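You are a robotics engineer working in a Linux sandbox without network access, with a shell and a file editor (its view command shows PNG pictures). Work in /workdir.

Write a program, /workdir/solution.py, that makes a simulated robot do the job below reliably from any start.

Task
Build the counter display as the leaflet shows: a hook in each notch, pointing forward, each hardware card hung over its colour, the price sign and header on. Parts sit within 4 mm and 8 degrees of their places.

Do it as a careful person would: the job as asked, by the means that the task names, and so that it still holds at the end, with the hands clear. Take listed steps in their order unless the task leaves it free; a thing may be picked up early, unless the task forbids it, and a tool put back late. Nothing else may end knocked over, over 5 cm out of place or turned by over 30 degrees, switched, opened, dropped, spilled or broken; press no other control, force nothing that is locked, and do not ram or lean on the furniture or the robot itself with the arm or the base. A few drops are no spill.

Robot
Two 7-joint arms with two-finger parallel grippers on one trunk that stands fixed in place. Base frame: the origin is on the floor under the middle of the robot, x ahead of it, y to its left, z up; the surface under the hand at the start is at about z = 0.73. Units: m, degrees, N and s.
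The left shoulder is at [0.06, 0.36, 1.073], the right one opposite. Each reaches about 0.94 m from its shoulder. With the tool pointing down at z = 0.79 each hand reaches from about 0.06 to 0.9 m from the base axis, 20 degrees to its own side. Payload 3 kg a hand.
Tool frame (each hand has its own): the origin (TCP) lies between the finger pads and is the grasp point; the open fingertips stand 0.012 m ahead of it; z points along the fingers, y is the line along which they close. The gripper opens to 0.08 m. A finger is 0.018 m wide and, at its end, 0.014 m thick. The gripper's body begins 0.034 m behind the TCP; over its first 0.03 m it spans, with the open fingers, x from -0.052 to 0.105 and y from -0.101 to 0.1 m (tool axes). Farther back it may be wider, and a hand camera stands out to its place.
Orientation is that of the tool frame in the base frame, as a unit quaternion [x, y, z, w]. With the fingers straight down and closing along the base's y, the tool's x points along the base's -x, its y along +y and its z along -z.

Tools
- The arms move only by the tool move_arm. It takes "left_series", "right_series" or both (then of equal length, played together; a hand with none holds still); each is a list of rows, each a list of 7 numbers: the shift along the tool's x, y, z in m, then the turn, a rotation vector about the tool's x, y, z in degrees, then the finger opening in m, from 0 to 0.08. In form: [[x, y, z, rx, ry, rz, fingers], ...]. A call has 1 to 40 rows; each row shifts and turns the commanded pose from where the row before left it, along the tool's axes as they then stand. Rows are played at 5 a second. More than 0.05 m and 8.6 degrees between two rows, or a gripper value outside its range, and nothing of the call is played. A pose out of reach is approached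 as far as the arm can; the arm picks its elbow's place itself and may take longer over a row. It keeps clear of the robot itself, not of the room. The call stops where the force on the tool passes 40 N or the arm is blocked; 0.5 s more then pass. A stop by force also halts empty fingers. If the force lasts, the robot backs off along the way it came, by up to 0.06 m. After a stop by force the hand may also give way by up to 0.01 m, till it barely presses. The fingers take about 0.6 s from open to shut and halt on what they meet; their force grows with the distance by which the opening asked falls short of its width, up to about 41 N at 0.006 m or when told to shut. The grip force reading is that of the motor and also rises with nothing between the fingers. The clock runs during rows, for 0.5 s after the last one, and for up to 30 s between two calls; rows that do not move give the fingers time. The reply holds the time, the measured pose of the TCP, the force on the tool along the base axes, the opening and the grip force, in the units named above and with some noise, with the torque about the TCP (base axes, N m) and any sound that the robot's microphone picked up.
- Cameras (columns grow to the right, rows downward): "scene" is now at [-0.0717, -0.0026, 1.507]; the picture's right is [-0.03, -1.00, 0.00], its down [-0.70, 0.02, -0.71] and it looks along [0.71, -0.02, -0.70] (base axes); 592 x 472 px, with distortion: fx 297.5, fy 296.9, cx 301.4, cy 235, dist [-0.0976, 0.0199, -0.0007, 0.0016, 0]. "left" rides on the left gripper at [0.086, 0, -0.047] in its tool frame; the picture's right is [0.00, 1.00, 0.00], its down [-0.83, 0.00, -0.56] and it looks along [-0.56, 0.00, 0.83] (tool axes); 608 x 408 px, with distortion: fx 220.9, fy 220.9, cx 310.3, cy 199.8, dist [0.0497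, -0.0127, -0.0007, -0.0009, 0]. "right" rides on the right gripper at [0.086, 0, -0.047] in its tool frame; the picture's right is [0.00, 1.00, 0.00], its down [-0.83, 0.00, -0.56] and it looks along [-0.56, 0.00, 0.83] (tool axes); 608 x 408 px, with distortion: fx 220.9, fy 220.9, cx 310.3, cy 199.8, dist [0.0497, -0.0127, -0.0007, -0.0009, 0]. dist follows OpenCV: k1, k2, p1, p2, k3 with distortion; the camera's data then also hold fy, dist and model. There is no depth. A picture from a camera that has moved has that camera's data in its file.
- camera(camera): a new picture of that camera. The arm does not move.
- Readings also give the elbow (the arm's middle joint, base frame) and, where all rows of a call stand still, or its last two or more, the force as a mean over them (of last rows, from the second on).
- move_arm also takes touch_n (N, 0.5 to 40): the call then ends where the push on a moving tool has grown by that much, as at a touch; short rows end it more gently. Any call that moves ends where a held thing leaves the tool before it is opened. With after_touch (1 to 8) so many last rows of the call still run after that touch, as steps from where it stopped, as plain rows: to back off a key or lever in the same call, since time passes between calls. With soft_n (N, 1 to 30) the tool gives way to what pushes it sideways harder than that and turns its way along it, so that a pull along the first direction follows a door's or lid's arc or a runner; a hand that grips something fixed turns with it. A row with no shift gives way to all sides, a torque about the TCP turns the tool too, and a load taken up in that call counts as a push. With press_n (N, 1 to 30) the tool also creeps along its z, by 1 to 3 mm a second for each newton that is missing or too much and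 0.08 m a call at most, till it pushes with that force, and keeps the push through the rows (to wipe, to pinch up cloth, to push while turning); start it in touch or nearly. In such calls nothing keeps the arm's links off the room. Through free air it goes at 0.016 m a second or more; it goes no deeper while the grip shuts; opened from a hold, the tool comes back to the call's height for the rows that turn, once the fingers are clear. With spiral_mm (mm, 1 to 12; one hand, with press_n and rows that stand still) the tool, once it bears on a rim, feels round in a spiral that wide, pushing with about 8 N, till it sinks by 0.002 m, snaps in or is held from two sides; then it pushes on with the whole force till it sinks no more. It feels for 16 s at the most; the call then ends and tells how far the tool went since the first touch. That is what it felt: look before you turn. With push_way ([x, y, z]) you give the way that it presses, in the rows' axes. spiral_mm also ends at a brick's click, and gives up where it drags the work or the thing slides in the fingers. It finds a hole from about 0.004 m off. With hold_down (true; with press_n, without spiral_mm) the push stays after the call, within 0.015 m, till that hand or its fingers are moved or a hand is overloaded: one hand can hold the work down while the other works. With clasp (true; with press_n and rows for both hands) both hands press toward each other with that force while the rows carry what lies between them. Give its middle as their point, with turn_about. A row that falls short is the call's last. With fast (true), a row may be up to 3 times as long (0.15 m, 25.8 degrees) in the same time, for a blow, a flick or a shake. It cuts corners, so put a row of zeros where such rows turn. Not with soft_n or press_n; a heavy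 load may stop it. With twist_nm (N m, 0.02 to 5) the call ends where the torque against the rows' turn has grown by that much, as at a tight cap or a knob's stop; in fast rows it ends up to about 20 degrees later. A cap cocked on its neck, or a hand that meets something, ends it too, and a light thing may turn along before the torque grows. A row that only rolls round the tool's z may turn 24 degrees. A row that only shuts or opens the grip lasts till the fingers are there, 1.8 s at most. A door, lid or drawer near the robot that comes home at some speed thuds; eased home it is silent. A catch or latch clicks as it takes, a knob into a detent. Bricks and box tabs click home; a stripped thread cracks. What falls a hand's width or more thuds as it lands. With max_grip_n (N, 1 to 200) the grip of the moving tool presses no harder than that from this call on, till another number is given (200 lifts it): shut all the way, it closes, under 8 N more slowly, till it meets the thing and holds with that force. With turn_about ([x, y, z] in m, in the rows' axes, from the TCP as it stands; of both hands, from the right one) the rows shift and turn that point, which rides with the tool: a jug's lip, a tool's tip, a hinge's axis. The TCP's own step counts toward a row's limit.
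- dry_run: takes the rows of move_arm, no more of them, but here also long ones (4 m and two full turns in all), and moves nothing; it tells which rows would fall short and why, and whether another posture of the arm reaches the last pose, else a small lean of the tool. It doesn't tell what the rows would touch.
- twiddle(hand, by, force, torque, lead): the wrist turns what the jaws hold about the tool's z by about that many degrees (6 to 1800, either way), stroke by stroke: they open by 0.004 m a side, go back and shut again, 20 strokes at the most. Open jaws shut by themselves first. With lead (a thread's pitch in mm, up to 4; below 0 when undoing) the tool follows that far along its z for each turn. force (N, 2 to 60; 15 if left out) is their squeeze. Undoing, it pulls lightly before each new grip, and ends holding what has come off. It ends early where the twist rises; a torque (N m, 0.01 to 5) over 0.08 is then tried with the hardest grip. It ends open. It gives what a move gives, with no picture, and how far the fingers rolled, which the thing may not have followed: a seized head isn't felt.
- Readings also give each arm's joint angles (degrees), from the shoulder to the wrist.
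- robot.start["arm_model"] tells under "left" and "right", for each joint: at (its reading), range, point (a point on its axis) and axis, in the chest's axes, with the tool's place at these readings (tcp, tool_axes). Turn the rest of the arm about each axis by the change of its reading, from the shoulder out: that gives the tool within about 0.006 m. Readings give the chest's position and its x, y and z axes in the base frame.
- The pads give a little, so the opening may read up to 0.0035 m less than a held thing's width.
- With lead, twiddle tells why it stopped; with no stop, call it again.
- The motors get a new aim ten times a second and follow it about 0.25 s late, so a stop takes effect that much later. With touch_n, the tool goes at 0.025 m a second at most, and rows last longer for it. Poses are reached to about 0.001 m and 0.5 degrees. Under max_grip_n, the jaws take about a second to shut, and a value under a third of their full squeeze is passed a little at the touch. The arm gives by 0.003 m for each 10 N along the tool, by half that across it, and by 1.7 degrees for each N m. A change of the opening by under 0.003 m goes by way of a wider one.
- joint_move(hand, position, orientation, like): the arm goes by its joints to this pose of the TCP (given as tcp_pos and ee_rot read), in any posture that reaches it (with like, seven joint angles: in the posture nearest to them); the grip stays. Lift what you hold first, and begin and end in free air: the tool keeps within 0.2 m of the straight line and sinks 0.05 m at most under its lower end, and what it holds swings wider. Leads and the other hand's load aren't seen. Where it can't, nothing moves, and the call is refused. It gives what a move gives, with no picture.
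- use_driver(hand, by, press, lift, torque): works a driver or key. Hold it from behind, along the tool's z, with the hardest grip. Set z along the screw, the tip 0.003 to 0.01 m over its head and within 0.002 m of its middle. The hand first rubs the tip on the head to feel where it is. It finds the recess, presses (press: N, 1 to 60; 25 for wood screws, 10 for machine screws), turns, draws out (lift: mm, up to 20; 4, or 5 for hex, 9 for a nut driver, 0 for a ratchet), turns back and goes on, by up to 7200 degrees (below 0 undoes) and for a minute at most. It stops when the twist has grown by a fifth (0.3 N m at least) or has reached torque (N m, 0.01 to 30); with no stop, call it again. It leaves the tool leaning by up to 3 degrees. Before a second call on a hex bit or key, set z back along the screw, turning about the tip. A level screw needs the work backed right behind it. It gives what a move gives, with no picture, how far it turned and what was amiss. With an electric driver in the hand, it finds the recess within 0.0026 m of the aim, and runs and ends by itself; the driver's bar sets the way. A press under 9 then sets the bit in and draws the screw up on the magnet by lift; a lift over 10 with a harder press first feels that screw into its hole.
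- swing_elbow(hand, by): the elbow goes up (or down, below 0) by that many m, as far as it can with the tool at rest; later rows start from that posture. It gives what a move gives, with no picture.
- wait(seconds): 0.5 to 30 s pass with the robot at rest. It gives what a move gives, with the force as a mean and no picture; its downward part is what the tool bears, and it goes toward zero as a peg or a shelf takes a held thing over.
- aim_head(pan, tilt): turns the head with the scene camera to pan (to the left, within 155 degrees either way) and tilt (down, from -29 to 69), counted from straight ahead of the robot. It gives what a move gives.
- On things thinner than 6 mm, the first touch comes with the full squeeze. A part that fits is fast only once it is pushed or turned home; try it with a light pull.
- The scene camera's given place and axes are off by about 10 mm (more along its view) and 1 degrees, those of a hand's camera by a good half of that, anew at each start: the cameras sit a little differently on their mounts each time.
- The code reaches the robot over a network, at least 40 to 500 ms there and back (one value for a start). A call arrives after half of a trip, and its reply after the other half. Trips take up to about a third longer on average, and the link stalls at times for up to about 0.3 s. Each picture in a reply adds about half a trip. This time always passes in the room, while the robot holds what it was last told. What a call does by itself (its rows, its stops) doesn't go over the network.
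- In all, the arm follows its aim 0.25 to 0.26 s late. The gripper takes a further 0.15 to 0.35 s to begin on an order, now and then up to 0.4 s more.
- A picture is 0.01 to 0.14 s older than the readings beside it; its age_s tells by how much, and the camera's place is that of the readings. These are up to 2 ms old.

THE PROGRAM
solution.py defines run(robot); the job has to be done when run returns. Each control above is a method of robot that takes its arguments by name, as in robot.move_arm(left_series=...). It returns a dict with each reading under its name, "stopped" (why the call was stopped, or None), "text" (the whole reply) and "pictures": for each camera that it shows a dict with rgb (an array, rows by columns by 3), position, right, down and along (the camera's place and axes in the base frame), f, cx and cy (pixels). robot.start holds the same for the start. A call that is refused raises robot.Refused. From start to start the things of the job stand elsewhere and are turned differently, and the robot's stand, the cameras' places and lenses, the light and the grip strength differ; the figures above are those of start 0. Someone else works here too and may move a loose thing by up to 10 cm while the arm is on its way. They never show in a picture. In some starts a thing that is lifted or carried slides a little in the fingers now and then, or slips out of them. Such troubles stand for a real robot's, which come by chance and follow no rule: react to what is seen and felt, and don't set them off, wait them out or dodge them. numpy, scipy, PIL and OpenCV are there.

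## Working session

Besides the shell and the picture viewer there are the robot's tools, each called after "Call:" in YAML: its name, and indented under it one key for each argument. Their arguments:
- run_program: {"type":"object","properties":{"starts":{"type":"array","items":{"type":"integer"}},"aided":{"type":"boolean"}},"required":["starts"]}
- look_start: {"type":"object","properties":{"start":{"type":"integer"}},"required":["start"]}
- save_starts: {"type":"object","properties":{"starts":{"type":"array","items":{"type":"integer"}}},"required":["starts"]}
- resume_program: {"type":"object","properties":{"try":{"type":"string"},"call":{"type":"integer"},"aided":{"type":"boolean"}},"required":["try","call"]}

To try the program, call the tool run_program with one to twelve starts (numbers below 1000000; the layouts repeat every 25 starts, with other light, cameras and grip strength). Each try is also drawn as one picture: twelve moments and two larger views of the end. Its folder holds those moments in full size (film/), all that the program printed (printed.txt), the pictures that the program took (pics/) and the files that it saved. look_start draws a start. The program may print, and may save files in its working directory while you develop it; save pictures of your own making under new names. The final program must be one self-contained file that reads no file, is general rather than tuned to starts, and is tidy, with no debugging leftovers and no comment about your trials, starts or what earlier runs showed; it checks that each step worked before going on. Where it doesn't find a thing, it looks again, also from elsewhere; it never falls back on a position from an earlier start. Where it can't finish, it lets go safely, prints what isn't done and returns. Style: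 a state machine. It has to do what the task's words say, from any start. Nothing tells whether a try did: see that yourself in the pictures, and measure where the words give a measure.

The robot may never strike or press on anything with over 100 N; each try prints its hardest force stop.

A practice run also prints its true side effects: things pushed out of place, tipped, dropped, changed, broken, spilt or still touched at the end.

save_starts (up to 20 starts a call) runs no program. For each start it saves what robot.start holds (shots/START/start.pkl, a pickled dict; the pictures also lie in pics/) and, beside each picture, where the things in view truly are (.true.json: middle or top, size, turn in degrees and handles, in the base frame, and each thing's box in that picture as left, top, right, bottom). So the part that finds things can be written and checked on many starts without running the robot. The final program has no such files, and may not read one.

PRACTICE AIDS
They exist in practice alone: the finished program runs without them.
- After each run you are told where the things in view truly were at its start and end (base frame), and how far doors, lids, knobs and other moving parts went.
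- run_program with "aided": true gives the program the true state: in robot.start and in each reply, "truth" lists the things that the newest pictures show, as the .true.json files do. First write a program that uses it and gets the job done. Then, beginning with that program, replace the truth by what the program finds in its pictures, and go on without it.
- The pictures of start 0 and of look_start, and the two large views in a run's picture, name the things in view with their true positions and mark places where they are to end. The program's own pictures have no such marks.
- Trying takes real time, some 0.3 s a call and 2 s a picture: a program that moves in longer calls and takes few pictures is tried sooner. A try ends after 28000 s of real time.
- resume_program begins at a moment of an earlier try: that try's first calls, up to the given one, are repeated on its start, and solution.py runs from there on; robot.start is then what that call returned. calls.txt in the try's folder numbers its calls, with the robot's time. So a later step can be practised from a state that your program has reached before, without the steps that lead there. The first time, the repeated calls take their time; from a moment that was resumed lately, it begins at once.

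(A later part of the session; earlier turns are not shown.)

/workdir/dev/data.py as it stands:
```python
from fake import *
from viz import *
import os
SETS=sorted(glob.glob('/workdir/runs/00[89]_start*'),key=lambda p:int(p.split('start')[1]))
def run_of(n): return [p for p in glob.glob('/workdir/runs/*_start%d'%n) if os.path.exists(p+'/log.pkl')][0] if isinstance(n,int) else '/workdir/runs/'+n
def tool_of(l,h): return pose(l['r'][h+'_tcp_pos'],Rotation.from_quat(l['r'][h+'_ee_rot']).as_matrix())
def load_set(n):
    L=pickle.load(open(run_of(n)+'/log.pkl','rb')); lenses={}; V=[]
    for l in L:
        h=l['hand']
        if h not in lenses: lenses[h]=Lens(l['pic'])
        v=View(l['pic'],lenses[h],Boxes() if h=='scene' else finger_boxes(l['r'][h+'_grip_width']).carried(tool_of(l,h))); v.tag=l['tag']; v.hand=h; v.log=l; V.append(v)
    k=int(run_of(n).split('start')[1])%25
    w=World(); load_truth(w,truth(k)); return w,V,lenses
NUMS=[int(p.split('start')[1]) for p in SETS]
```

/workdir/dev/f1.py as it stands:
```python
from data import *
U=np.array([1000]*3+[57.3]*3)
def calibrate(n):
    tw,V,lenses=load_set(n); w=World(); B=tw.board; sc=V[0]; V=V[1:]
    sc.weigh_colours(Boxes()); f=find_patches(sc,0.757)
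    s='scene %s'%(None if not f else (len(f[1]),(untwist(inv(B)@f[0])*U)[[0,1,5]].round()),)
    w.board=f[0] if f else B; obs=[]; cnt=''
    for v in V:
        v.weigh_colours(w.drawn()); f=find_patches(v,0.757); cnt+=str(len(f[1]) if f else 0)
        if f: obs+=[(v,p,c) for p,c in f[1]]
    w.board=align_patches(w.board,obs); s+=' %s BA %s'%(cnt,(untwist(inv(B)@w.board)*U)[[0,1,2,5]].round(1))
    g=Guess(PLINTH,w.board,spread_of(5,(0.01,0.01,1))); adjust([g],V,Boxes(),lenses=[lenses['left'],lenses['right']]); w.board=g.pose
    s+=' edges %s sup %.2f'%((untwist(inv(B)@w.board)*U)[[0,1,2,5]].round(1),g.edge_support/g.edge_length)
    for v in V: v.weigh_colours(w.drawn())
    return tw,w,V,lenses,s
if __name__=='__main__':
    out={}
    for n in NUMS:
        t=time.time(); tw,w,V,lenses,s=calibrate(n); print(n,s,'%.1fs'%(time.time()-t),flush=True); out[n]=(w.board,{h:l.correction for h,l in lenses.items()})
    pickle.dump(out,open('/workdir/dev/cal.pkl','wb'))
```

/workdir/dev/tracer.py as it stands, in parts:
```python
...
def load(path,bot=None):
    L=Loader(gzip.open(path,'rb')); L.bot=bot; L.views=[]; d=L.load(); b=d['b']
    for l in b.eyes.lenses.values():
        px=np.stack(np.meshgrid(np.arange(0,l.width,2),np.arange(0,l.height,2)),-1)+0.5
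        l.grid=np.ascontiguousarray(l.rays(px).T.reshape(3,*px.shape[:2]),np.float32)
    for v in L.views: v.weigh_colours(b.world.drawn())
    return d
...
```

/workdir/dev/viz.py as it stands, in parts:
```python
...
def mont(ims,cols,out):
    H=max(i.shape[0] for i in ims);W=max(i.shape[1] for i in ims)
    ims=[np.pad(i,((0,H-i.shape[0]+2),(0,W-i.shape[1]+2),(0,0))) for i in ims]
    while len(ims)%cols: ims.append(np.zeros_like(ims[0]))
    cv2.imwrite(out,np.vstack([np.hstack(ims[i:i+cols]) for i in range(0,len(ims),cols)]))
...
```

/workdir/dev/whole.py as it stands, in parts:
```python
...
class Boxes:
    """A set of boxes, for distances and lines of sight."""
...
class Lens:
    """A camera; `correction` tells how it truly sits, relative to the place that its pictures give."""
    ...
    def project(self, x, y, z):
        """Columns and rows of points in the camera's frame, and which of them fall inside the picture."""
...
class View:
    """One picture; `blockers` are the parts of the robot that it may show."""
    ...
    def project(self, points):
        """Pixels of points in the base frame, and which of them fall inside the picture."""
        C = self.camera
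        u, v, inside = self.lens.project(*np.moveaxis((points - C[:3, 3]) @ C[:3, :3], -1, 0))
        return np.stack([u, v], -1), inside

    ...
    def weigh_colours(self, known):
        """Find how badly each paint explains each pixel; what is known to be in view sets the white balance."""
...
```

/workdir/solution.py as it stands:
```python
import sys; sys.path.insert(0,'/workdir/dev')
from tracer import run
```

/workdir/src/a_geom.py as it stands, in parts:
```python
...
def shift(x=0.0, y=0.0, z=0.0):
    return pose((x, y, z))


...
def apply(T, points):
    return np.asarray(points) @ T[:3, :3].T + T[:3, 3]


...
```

```bash
cd /workdir; export OMP_NUM_THREADS=1; head -12 runs/010_start10/moves.txt; ls runs/010_start10/pics | head -30 | tr '\n' ' '; head -14 runs/010_start10/calls.txt; cat runs/010_start10/pics/00[4-9]_scene.json | head -c 700; python dev/f1.py 2>&1 | head -4
```

```text
1 t1 joint_move left  [ 419.7  479.7 1053.6] F [0.0, 0.8, 0.0] [0.04, 0.0, 0.02] w 79.9  
2 t3 joint_move right  [ 419.2 -480.1 1053.4] F [0.1, -0.8, 0.3] [0.0, 0.02, 0.01] w 80.1  
3 t5 aim_head right  [ 419.5 -479.9 1053.4] F [-0.3, -0.8, -0.2] [0.0, 0.0, -0.01] w 80.1  
5 t6 aim_head right  [ 419.5 -479.9 1053.4] F [-1.3, 0.5, 0.0] [-0.01, 0.0, -0.03] w 80.1  
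7 t8 aim_head right  [ 419.5 -479.9 1053.4] F [-0.1, 0.4, 0.0] [0.02, 0.03, 0.01] w 80.1  
9 t9 aim_head right  [ 419.5 -479.9 1053.4] F [-0.4, -0.2, -0.2] [-0.04, 0.03, 0.0] w 80.1  
11 t11 aim_head right  [ 419.5 -479.9 1053.4] F [1.2, 0.3, 0.4] [0.0, 0.02, 0.01] w 80.1  
13 t15 joint_move left  [ 468.    82.2 1054.5] F [-0.7, -0.5, -0.1] [0.03, -0.02, 0.01] w 79.9  
15 t16 joint_move left  [ 440.    79.7 1054. ] F [0.4, 0.4, -0.2] [0.03, -0.03, -0.01] w 79.9  
17 t18 joint_move left  [ 486.9   85.4 1059.6] F [-0.4, -0.2, -0.4] [-0.01, 0.02, 0.01] w 79.9  
19 t22 joint_move left  [ 420.   480.1 1053. ] F [0.1, -0.3, 0.2] [0.02, -0.01, 0.0] w 79.9  
20 t26 joint_move right  [ 467.8  -83.3 1054.6] F [1.1, -0.1, 0.1] [0.02, 0.0, -0.02] w 80.1  
000_left.json 000_left.png 000_right.json 000_right.png 000_scene.json 000_scene.png 004_scene.json 004_scene.png 006_scene.json 006_scene.png 008_scene.json 008_scene.png 010_scene.json 010_scene.png 012_scene.json 012_scene.png 014_left.json 014_left.png 017_left.json 017_left.png 019_left.json 019_left.png 023_right.json 023_right.png 026_right.json 026_right.png 028_right.json 028_right.png 033_scene.json 033_scene.png 1 1.4 s joint_move
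2 3.4 s joint_move
3 4.6 s aim_head
4 4.7 s camera
5 6.0 s aim_head
6 6.1 s camera
7 7.5 s aim_head
8 7.6 s camera
9 9.2 s aim_head
10 9.3 s camera
11 10.7 s aim_head
12 10.8 s camera
13 14.7 s joint_move
14 14.8 s camera
{"position": [-0.072, 0.0001, 1.5064], "right": [0.0004, -1.0, 0.0], "down": [-0.707, -0.0003, -0.7072], "along": [0.7072, 0.0003, -0.707], "f": 338.9, "cx": 301.4, "cy": 235.0, "fy": 338.3, "dist": [-0.0976, 0.0199, -0.0007, 0.0016, 0], "model": "radial", "age_s": 0.078}{"position": [-0.0636, 0.0001, 1.5231], "right": [0.0004, -1.0, 0.0], "down": [-0.5743, -0.0002, -0.8186], "along": [0.8186, 0.0003, -0.5743], "f": 338.9, "cx": 301.4, "cy": 235.0, "fy": 338.3, "dist": [-0.0976, 0.0199, -0.0007, 0.0016, 0], "model": "radial", "age_s": 0.079}{"position": [-0.0776, 0.0315, 1.5063], "right": [0.3425, -0.9395, 0.0], "down": [-0.6644, -0.2422, -0.707], "along": [0.6642, 0.2422, -0.7072], "f": 33825 scene None 00344300034400444444 BA [ 1.1 -1.  -3.1  0. ] edges [ 0.5 -1.   0.3 -0.1] sup 0.61 4.1s
26 scene None 00344400034400444444 BA [ 0.4 -0.9 -2.8 -0.1] edges [ 0.  -0.9  0.1 -0.2] sup 0.64 3.9s
27 scene None 00344300034400443444 BA [ 1.1 -0.8 -2.9  0.1] edges [ 0.5 -0.6  0.1 -0. ] sup 0.56 3.8s
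28 scene None 00344300034400444444 BA [ 1.  -0.8 -2.9 -0. ] edges [ 0.6 -0.9 -0.  -0.1] sup 0.63 3.6s
```

```bash
cd /workdir; export OMP_NUM_THREADS=1; cat > dev/s1.py <<'EOF'
from data import *
def pic(f):
    d=json.load(open(f[:-4]+'.json')); d['rgb']=cv2.imread(f)[...,::-1].copy(); return d
if __name__=='__main__':
  ims=[]
  for f in ['runs/010_start10/pics/004_scene.png','runs/010_start19/pics/004_scene.png','runs/010_start10/pics/014_left.png']:
    p=pic(f); v=View(p,Lens(p)); v.weigh_colours(Boxes()); B=shift(.725,-.03 if '10/' in f else -.13,.74)
    c=v.project(apply(B,(0.05,0,0.017)))[0]; costs=v.costs.reshape(len(Paint),*v.rgb.shape[:2])
    lab=np.array([PALETTE.get(Paint(k),((0,0,0),)*2)[1] for k in range(len(Paint))],np.uint8)[costs.argmin(0)]
    for im in (v.rgb,lab): ims.append(cv2.resize(cv2.getRectSubPix(im[...,::-1].copy(),(160,100),tuple(c.round()+.5)),None,fx=4,fy=4,interpolation=cv2.INTER_NEAREST))
    for col,y in PATCHES.items():
        u,w=v.project(apply(B,(0.055,y/1000,0.017)))[0].round().astype(int); sub=costs[col,w-6:w+7,u-7:u+8]; print(f[-20:],col.name,sub.min(),(sub<-16).sum(),(sub<0).sum())
  mont(ims,2,'v/a.png')
EOF
python dev/s1.py
```

```text
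0/pics/004_scene.png RED -41 15 23
0/pics/004_scene.png YELLOW -42 31 34
0/pics/004_scene.png BLUE -42 36 39
0/pics/004_scene.png GREEN -42 38 39Traceback (most recent call last):
  File "/workdir/dev/s1.py", line 7, in <module>
    p=pic(f); v=View(p,Lens(p)); v.weigh_colours(Boxes()); B=shift(.725,-.03 if '10/' in f else -.13,.74)
  File "/workdir/dev/s1.py", line 3, in pic
    d=json.load(open(f[:-4]+'.json')); d['rgb']=cv2.imread(f)[...,::-1].copy(); return d
                ~~~~^^^^^^^^^^^^^^^^
FileNotFoundError: [Errno 2] No such file or directory: 'runs/010_start19/pics/004_scene.json'
```

View /workdir/v/a.png

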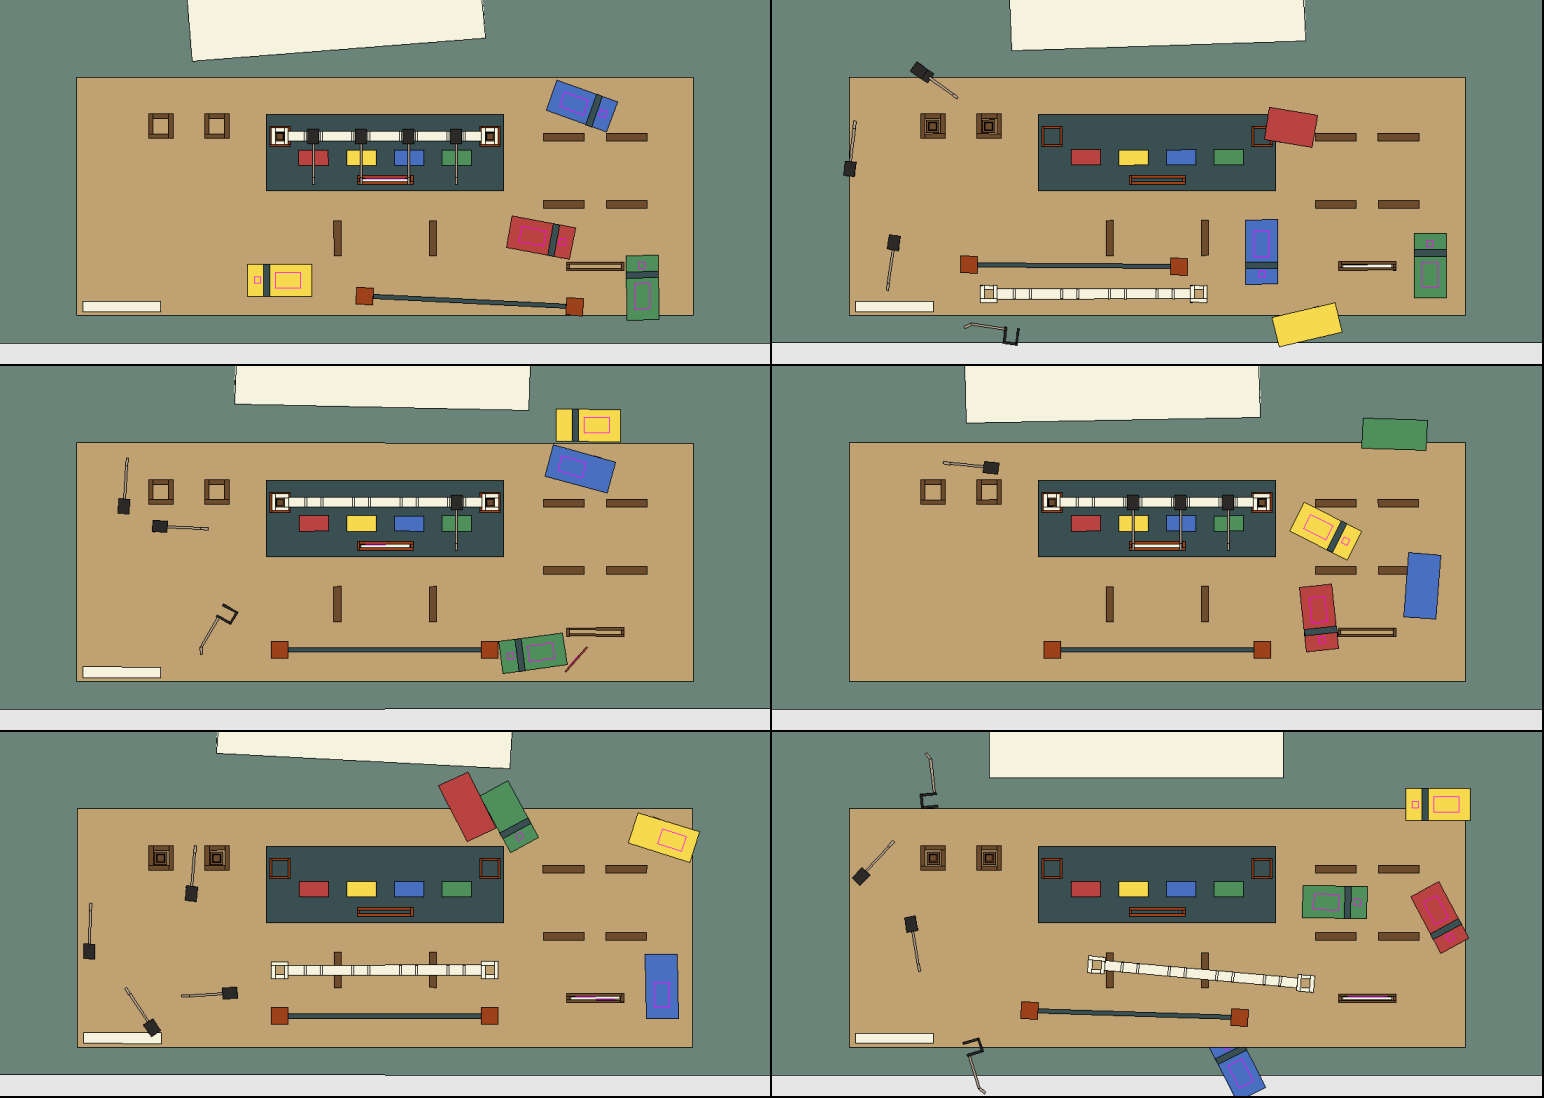

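```bash
cd /workdir && wc -l src/*.py dev/*.py && cat build.py && ls runs
```

```text
   112 src/a_geom.py
   109 src/b_kin.py
   177 src/c_shape.py
   190 src/d_kit.py
   248 src/e_view.py
   146 src/f_world.py
   338 src/f_z_find.py
   230 src/g_arm.py
   364 src/h_plan.py
   214 src/i_eyes.py
   264 src/j_build.py
    46 dev/ba.py
    40 dev/c1.py
    36 dev/c2.py
    25 dev/c3.py
    11 dev/c4.py
     7 dev/common.py
    15 dev/data.py
    80 dev/exp1.py
    43 dev/exp2.py
    47 dev/explib.py
    20 dev/f1.py
    30 dev/f2.py
    12 dev/f3.py
    22 dev/f4.py
    10 dev/f5.py
    10 dev/f6.py
    22 dev/f7.py
    36 dev/fake.py
    22 dev/k1.py
    16 dev/k2.py
    14 dev/k3.py
    29 dev/kin0.py
    14 dev/m0.py
    50 dev/m1.py
   114 dev/m2.py
    20 dev/m3.py
    18 dev/o1.py
    13 dev/o2.py
    13 dev/s1.py
     9 dev/sn.py
     9 dev/t_d2.py
    37 dev/t_dbg.py
     8 dev/t_far.py
    14 dev/t_far2.py
    25 dev/t_ik.py
     6 dev/t_kit.py
    27 dev/t_plan.py
    11 dev/t_why.py
   141 dev/tracer.py
    27 dev/viz.py
  2392 dev/whole.py
  5933 total
import glob,sys
src=''.join(open(f).read() for f in sorted(glob.glob('/workdir/src/*.py')))
if sys.argv[1:]==['final']: open('/workdir/solution.py','w').write(src)
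else:
    open('/workdir/dev/whole.py','w').write(src)
    open('/workdir/solution.py','w').write("import sys; sys.path.insert(0,'/workdir/dev')\nfrom tracer import run\n")
print(len(src.split('\n')),'lines')
002_start1
004_start3
005_start1
005_start3
006_start1
006_start12
007_start1
007_start12
008_start25
008_start26
008_start27
009_start28
009_start29
009_start30
009_start31
009_start33
009_start35
009_start36
009_start38
009_start41
009_start44
009_start46
009_start48
010_start10
010_start19
```

```bash
cd /workdir && cat src/a_geom.py src/b_kin.py src/c_shape.py
```

```text
import copy
import enum
import functools
import itertools

import cv2
import numpy as np
from scipy.optimize import least_squares
from scipy.spatial import ConvexHull
from scipy.spatial.transform import Rotation

X, Y, Z = np.eye(3)


# ---------------------------------------------------------------- rigid motions

def unit(v):
    v = np.asarray(v, float)
    return v / np.maximum(np.linalg.norm(v, axis=-1, keepdims=True), 1e-12)


def pose(position=(0, 0, 0), rotation=None):
    T = np.eye(4)
    T[:3, 3] = position
    if rotation is not None:
        T[:3, :3] = rotation
    return T


def shift(x=0.0, y=0.0, z=0.0):
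    return pose((x, y, z))


def turn(axis, degrees):
    return pose(rotation=Rotation.from_rotvec(unit(axis) * np.radians(degrees)).as_matrix())


def twist(v):
    """Pose from a shift and a rotation vector, or a stack of them."""
    T = np.tile(np.eye(4), v.shape[:-1] + (1, 1))
    T[..., :3, :3], T[..., :3, 3] = Rotation.from_rotvec(v[..., 3:]).as_matrix(), v[..., :3]
    return T


def spread_of(shifts, turns):
    """Sizes of a twist, from mm and degrees."""
    return np.r_[np.ones(3) * shifts / 1000, np.radians(np.ones(3) * turns)]


def untwist(T):
    return np.r_[T[:3, 3], Rotation.from_matrix(T[:3, :3]).as_rotvec()]


def inv(T):
    out = np.zeros_like(T)
    out[..., :3, :3] = np.swapaxes(T[..., :3, :3], -1, -2)
    out[..., :3, 3] = -np.einsum("...ij,...j->...i", out[..., :3, :3], T[..., :3, 3])
    out[..., 3, 3] = 1
    return out


def apply(T, points):
    return np.asarray(points) @ T[:3, :3].T + T[:3, 3]


def moved(T, offset):
    """The pose shifted along the base axes."""
    out = T.copy()
    out[..., :3, 3] += offset
    return out


def gap(A, B):
    """Distance (m) and angle (degrees) between two poses."""
    cosine = (np.trace(A[:3, :3].T @ B[:3, :3]) - 1) / 2
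    return float(np.linalg.norm(A[:3, 3] - B[:3, 3])), float(np.degrees(np.arccos(np.clip(cosine, -1, 1))))


def within(miss, distance, degrees):
    return miss[0] <= distance and miss[1] <= degrees


def between(A, B, share):
    rotation = Rotation.from_matrix(A[:3, :3].T @ B[:3, :3]).as_rotvec()
    return pose(A[:3, 3] + share * (B[:3, 3] - A[:3, 3]),
                A[:3, :3] @ Rotation.from_rotvec(rotation * share).as_matrix())


def angle(a, b):
    return float(np.degrees(np.arccos(np.clip(unit(a) @ unit(b), -1, 1))))


def frame(position, z, x):
    """Pose with the given z axis whose x axis is as near as possible to x."""
    z = unit(z)
    x = unit(np.asarray(x, float) - z * (z @ x))
    return pose(position, np.column_stack([x, np.cross(z, x), z]))


def cross(a, b):
    return np.stack([a[..., 1] * b[..., 2] - a[..., 2] * b[..., 1],
                     a[..., 2] * b[..., 0] - a[..., 0] * b[..., 2],
                     a[..., 0] * b[..., 1] - a[..., 1] * b[..., 0]], -1)


def rotation_vectors(R):
    """Rotation vectors of a stack of rotation matrices."""
    v = 0.5 * np.stack([R[:, 2, 1] - R[:, 1, 2], R[:, 0, 2] - R[:, 2, 0], R[:, 1, 0] - R[:, 0, 1]], -1)
    sine = np.linalg.norm(v, axis=1)
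    cosine = (np.trace(R, axis1=1, axis2=2) - 1) / 2
    return v * (np.arctan2(sine, cosine) / np.maximum(sine, 1e-9))[:, None]


# ---------------------------------------------------------------- arm kinematics

class Chain:
    """Kinematics of one arm; every method takes a stack of postures (radians)."""

    def __init__(self, model, chest):
        axes, points = [], []
        T = chest
        for axis, point, at in zip(model["axis"], model["point"], model["at"]):
            axes.append(T[:3, :3] @ unit(axis))
            points.append(apply(T, point))
            T = T @ pose(point) @ turn(axis, -at) @ pose(-np.array(point))
        self.axes, self.points = np.array(axes), np.array(points)
        self.home = T @ pose(model["tcp"], Rotation.from_matrix(np.array(model["tool_axes"]).T).as_matrix())
        self.low, self.high = np.radians(model["range"]).T
        self.shoulder = self.points[1]
        self.skew = np.array([np.cross(np.eye(3), a) for a in self.axes])
        self.skew2 = self.skew @ self.skew
        self.inward = np.sign(self.axes[0, 2])
        elbow, wrist = self.points[[3, 5]]
        balls = [(4, elbow + share * (wrist - elbow) + side * self.axes[5], 0.062)
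                 for share in (0, 0.25, 0.5, 0.75, 1) for side in ((-0.06, 0, 0.06) if share > 0.4 else (0,))]
        back = apply(self.home, (0, 0, -0.207))
        balls += [(5, back + out * self.home[:3, 2], 0.052) for out in (-0.03, 0.01, 0.05)]
        self.ball_links, self.ball_points, self.ball_radii = map(np.array, zip(*balls))

    def links(self, Q):
        """Displacement of each link from the zero posture."""
        R = np.eye(3) + np.sin(Q)[..., None, None] * self.skew + (1 - np.cos(Q))[..., None, None] * self.skew2
        T = np.zeros(Q.shape + (4, 4))
        T[..., :3, :3] = R
        T[..., :3, 3] = self.points - np.einsum("nkij,kj->nki", R, self.points)
        T[..., 3, 3] = 1
        for k in range(1, 7):
            T[:, k] = T[:, k - 1] @ T[:, k]
        return T

    def tool(self, Q):
        return self.links(Q)[:, 6] @ self.home

    def balls(self, Q):
        """Centres of the balls that cover the forearm and the wrist."""
        L = self.links(Q)[:, self.ball_links]
        return np.einsum("nkij,kj->nki", L[..., :3, :3], self.ball_points) + L[..., :3, 3]

    def strain(self, Q):
        """Grows as joints near their stops, the arm straightens or the elbow sinks."""
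        near = np.degrees(np.minimum(Q - self.low, self.high - Q))
        near[:, 3] -= 20
        elbow = self.balls(Q)[:, 0, 2] - self.shoulder[2]
        return (np.maximum(1 - near / 30, 0) ** 2).sum(1) + np.maximum(0.08 - elbow, 0) * 3 + 0.1 * np.abs(Q[:, 2])

    def ease(self, targets):
        """A quick guess at how well the arm reaches tool poses: 0 at best, minus infinity if too far."""
        along_tool = targets[..., :3, 2]
        arm = targets[..., :3, 3] - 0.207 * along_tool - self.shoulder
        ahead = (arm * along_tool).sum(-1)
        length = np.linalg.norm(arm, axis=-1)
        stretch = np.hypot(ahead, np.sqrt(np.maximum(length ** 2 - ahead ** 2, 0)) - 0.088)
        ease = (-np.maximum(stretch - 0.66, 0) * 10 - np.maximum(-ahead / length - 0.1, 0) * 2
                - np.maximum(along_tool[..., 2] + 0.3, 0))
        return np.where((stretch < 0.717) & (ahead > -0.75 * length), ease, -np.inf)

    def seeds(self, targets):
        """Several elbow-up postures to start from for each target: (targets, seeds, joints)."""
        way = targets[:, :3, 3] - 0.2 * targets[:, :3, 2] - self.shoulder
        Q = np.tile(np.radians([[0, 35, 0, 90, roll, 45, -45] for roll in (0, -65, 65, -135, 135)]), (len(targets), 1, 1))
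        Q[..., 0] = self.inward * np.arctan2(way[:, 1], way[:, 0])[:, None]
        spins = np.radians(np.arange(-195, 110, 30))
        trials = np.repeat(Q[:, :, None], len(spins), 2)
        trials[..., 6] = spins
        R = self.tool(trials.reshape(-1, 7))[:, :3, :3].reshape(*trials.shape[:3], 3, 3)
        Q[..., 6] = spins[np.einsum("nskij,nij->nsk", R, targets[:, :3, :3]).argmax(2)]
        return Q

    def solve(self, targets, seeds, rounds=40):
        """Postures near the seeds that reach the targets, and which of them do."""
        Q = np.array(seeds, float)
        targets = np.broadcast_to(targets, (len(Q), 4, 4))
        low, high = self.low + np.radians(5), self.high - np.radians(5)
        low[3], high[5] = np.radians((35, 125))
        lever = 0.25
        live = np.arange(len(Q))
        reached = np.zeros(len(Q), bool)
        for _ in range(rounds):
            q = Q[live] = np.clip(Q[live], low, high)
            L = self.links(q)
            T = L[:, 6] @ self.home
            spin = rotation_vectors(targets[live, :3, :3] @ T[:, :3, :3].transpose(0, 2, 1))
            error = np.hstack([targets[live, :3, 3] - T[:, :3, 3], lever * spin])
            size = np.linalg.norm(error, axis=1)
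            reached[live] = size < 2e-4
            going = size >= 2e-4
            if not going.any():
                break
            live, q, L, T, error, size = (a[going] for a in (live, q, L, T, error, size))
            axes = np.einsum("nkij,kj->nki", L[..., :3, :3], self.axes)
            points = np.einsum("nkij,kj->nki", L[..., :3, :3], self.points) + L[..., :3, 3]
            J = np.concatenate([cross(axes, T[:, None, :3, 3] - points), lever * axes], 2)
            damping = (1e-5 + 0.05 * size ** 2)[:, None, None] * np.eye(6)
            free = np.ones_like(q)
            for _ in range(2):
                W = J * free[..., None]
                step = (W @ np.linalg.solve(W.transpose(0, 2, 1) @ W + damping, error[..., None]))[..., 0]
                free = free * ~(((q <= low) & (step < 0)) | ((q >= high) & (step > 0)))
            Q[live] = q + step * np.minimum(1, 0.5 / np.maximum(np.abs(step).max(1, keepdims=True), 1e-9))
        return Q, reached


# ---------------------------------------------------------------- solids

Paint = enum.IntEnum("Paint", "ANY BOARD TABLE TEAL ORANGE BROWN WHITE BLACK STEEL RED YELLOW BLUE GREEN DIGITS", start=0)


def box(x, y, z):
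    """Middle and half size (m) of a box given by its extents in mm; one number means plus and minus."""
    spans = np.array([(-s, s) if np.isscalar(s) else sorted(s) for s in (x, y, z)]) / 1000
    return spans.mean(1), (spans[:, 1] - spans[:, 0]) / 2


def tube(x, y, outer, inner, z):
    """The four walls of an upright rectangular tube; half sizes in mm."""
    (ox, oy), (ix, iy) = outer, inner
    return [box((x + s * ix, x + s * ox), (y - oy, y + oy), z) for s in (-1, 1)] + \
           [box((x - ox, x + ox), (y + s * iy, y + s * oy), z) for s in (-1, 1)]


def along(a, b, spacing):
    count = max(1, round(np.linalg.norm(b - a) / spacing))
    return a + (b - a) * (np.arange(count)[:, None] + 0.5) / count


def separation(A, a, B, b):
    """Gap within each pair of boxes (poses and half sizes) along its best separating axis."""
    R = A[:, :3, :3].transpose(0, 2, 1) @ B[:, :3, :3]
    t = np.einsum("nij,ni->nj", A[:, :3, :3], B[:, :3, 3] - A[:, :3, 3])
    S = np.abs(R)
    faces_a = np.abs(t) - a - np.einsum("nij,nj->ni", S, b)
    faces_b = np.abs(np.einsum("nij,ni->nj", R, t)) - b - np.einsum("nij,ni->nj", S, a)
    i, j = [1, 2, 0], [2, 0, 1]
    edges = (np.abs(t[:, j, None] * R[:, i] - t[:, i, None] * R[:, j])
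             - a[:, i, None] * S[:, j] - a[:, j, None] * S[:, i]
             - b[:, None, i] * S[:, :, j] - b[:, None, j] * S[:, :, i])
    sine = np.sqrt(np.maximum(1 - R ** 2, 1e-9))
    edges = np.where(sine > 0.05, edges / sine, -1).reshape(-1, 9)
    return np.hstack([faces_a, faces_b, edges]).max(1)


class Boxes:
    """A set of boxes, for distances and lines of sight."""

    def __init__(self, poses=(), halves=(), paints=Paint.ANY):
        self.poses = np.array(poses, float).reshape(-1, 4, 4)
        self.halves = np.array(halves, float).reshape(-1, 3)
        self.paints = np.zeros(len(self.halves), int) + paints

    def __add__(self, other):
        return Boxes(np.concatenate([self.poses, other.poses]), np.concatenate([self.halves, other.halves]),
                     np.concatenate([self.paints, other.paints]))

    def __len__(self):
        return len(self.halves)

    def only(self, which):
        return Boxes(self.poses[which], self.halves[which], self.paints[which])

    def grown(self, by):
        return Boxes(self.poses, self.halves + by, self.paints)

    def carried(self, T):
        return Boxes(T @ self.poses, self.halves, self.paints)

    def corners(self):
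        signs = np.array(list(itertools.product((-1, 1), repeat=3)))
        return (signs * self.halves[:, None]) @ self.poses[:, :3, :3].transpose(0, 2, 1) + self.poses[:, None, :3, 3]

    def gaps(self, poses, other, most):
        """Least gap to the other boxes when these are carried to each of the poses, capped at `most`."""
        least = np.full(len(poses), float(most))
        if not len(poses) or not len(self) or not len(other):
            return least
        mine = (poses[:, None] @ self.poses).reshape(-1, 4, 4)
        halves = np.tile(self.halves, (len(poses), 1))
        extent = np.einsum("nij,nj->ni", np.abs(mine[:, :3, :3]), halves) + most
        low, high = mine[:, :3, 3] - extent, mine[:, :3, 3] + extent
        corners = other.corners()
        their_low, their_high = corners.min(1), corners.max(1)
        near = np.flatnonzero(((their_low < high.max(0)) & (their_high > low.min(0))).all(1))
        close = np.ones((len(mine), len(near)), bool)
        for k in range(3):
            close &= (low[:, k, None] < their_high[near, k]) & (high[:, k, None] > their_low[near, k])
        n, m = np.nonzero(close)
        np.minimum.at(least, n // len(self), separation(mine[n], halves[n], other.poses[near[m]], other.halves[near[m]]))
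        return least

    def local(self, points):
        """Each point in the frame of each box: (points, boxes, 3)."""
        R = self.poses[:, :3, :3]
        flat = points @ R.transpose(1, 0, 2).reshape(3, -1)
        return flat.reshape(len(points), -1, 3) - np.einsum("bi,bij->bj", self.poses[:, :3, 3], R)

    def distances(self, points):
        """Signed distance of each point from each box."""
        d = np.abs(self.local(points)) - self.halves
        out = np.maximum(d, 0)
        deepest = np.maximum(np.maximum(d[..., 0], d[..., 1]), d[..., 2])
        return np.sqrt(np.einsum("pbi,pbi->pb", out, out)) + np.minimum(deepest, 0)

    def distance(self, points):
        return self.distances(points).min(1) if len(self) else np.ones(len(points))

    def hide(self, points, eye):
        """Which points lie behind a box as seen from the eye."""
        if not len(self) or not len(points):
            return np.zeros(len(points), bool)
        start = self.local(points)
        way = self.local(eye[None]) - start
        way[np.abs(way) < 1e-9] = 1e-9
        a, b = (-self.halves - start) / way, (self.halves - start) / way
        enter, leave = np.minimum(a, b).max(2), np.maximum(a, b).min(2)
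        return ((enter < leave) & (leave > 0) & (enter < 1)).any(1)


def boxes_of(*boxes, paint=Paint.ANY):
    return Boxes([pose(middle) for middle, _ in boxes], [half for _, half in boxes], paint)


def painted(groups):
    return sum((boxes_of(*boxes, paint=paint) for paint, boxes in groups.items()), Boxes())


class Shape:
    """A rigid thing made of painted boxes, steel rods and clear boxes, with prints and lines on it.

    It holds points on its edges (with their tangents) and on its skin (with their normals and paints)."""

    def __init__(self, bodies, prints=(), lines=(), rods=(), clear=(), spacing=0.003):
        self.opaque, prints = painted(bodies), painted(dict(prints))
        rods = [(np.array(a) / 1000, np.array(b) / 1000, r / 1000) for a, b, r in rods]
        bars = Boxes([frame((a + b) / 2, b - a, Y) for a, b, _ in rods],
                     [(r, r, np.linalg.norm(b - a) / 2) for a, b, r in rods], Paint.STEEL)
        self.solid = self.opaque + bars + boxes_of(*clear)
        self.shown = self.opaque + bars + prints
        edges = [self.box_edges(T[:3, 3], half, spacing) for T, half in zip(self.opaque.poses, self.opaque.halves)]
        edges = np.concatenate(edges)
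        edges = [edges[np.unique(np.round(edges / 1e-4), axis=0, return_index=True)[1]]]
        rims = [(a, b, side * r) for a, b, r in rods for side in (-1, 1)]
        for a, b, r in [(np.array(a) / 1000, np.array(b) / 1000, 0) for a, b in lines] + rims:
            points = along(a, b, spacing)
            edges.append(np.c_[points, np.tile(unit(b - a), (len(points), 1)), np.full(len(points), r)])
        edges = np.concatenate(edges)
        self.points, self.tangents, self.radii = edges[:, :3], edges[:, 3:6], edges[:, 6]
        self.spacing = spacing
        self.skin, self.normals, self.paints, self.area = self.scatter(3000)
        corners = self.solid.corners().reshape(-1, 3)
        self.corners = corners[ConvexHull(corners).vertices]
        self.low, self.high = self.corners.min(0), self.corners.max(0)
        self.middle = (self.low + self.high) / 2

    def box_edges(self, middle, half, spacing):
        """Points on those edges of one box that are also edges of the whole."""
        found = []
        for k in range(3):
            t, u, v = np.roll(np.eye(3), -k, 0)
            for su, sv in itertools.product((-1, 1), repeat=2):
                corner = middle + half * (su * u + sv * v)
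                points = along(corner - half * t, corner + half * t, spacing)
                filled = sum(self.opaque.distance(points + 5e-5 * (a * u + b * v)) < 1e-9
                             for a, b in itertools.product((-1, 1), repeat=2))
                points = points[filled % 2 == 1]
                found.append(np.c_[points, np.tile(t, (len(points), 1)), np.zeros(len(points))])
        return np.concatenate(found)

    def scatter(self, count):
        """Points strewn over the outer faces, with their normals and paints, and the area that each stands for."""
        random = np.random.default_rng(0)
        halves = self.shown.halves
        areas = 8 * halves.prod(1, keepdims=True) / halves
        which, axis = np.divmod(random.choice(areas.size, count, p=areas.ravel() / areas.sum()), 3)
        normals = np.eye(3)[axis] * random.choice((-1, 1), (count, 1))
        points = np.where(normals == 0, random.uniform(-1, 1, (count, 3)), normals) * halves[which]
        R, middles = self.shown.poses[which, :3, :3], self.shown.poses[which, :3, 3]
        points, normals = np.einsum("nij,nj->ni", R, points) + middles, np.einsum("nij,nj->ni", R, normals)
        outer = self.shown.distance(points + 5e-5 * normals) > 0
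        return points[outer], normals[outer], self.shown.paints[which][outer], areas.sum() / count
```

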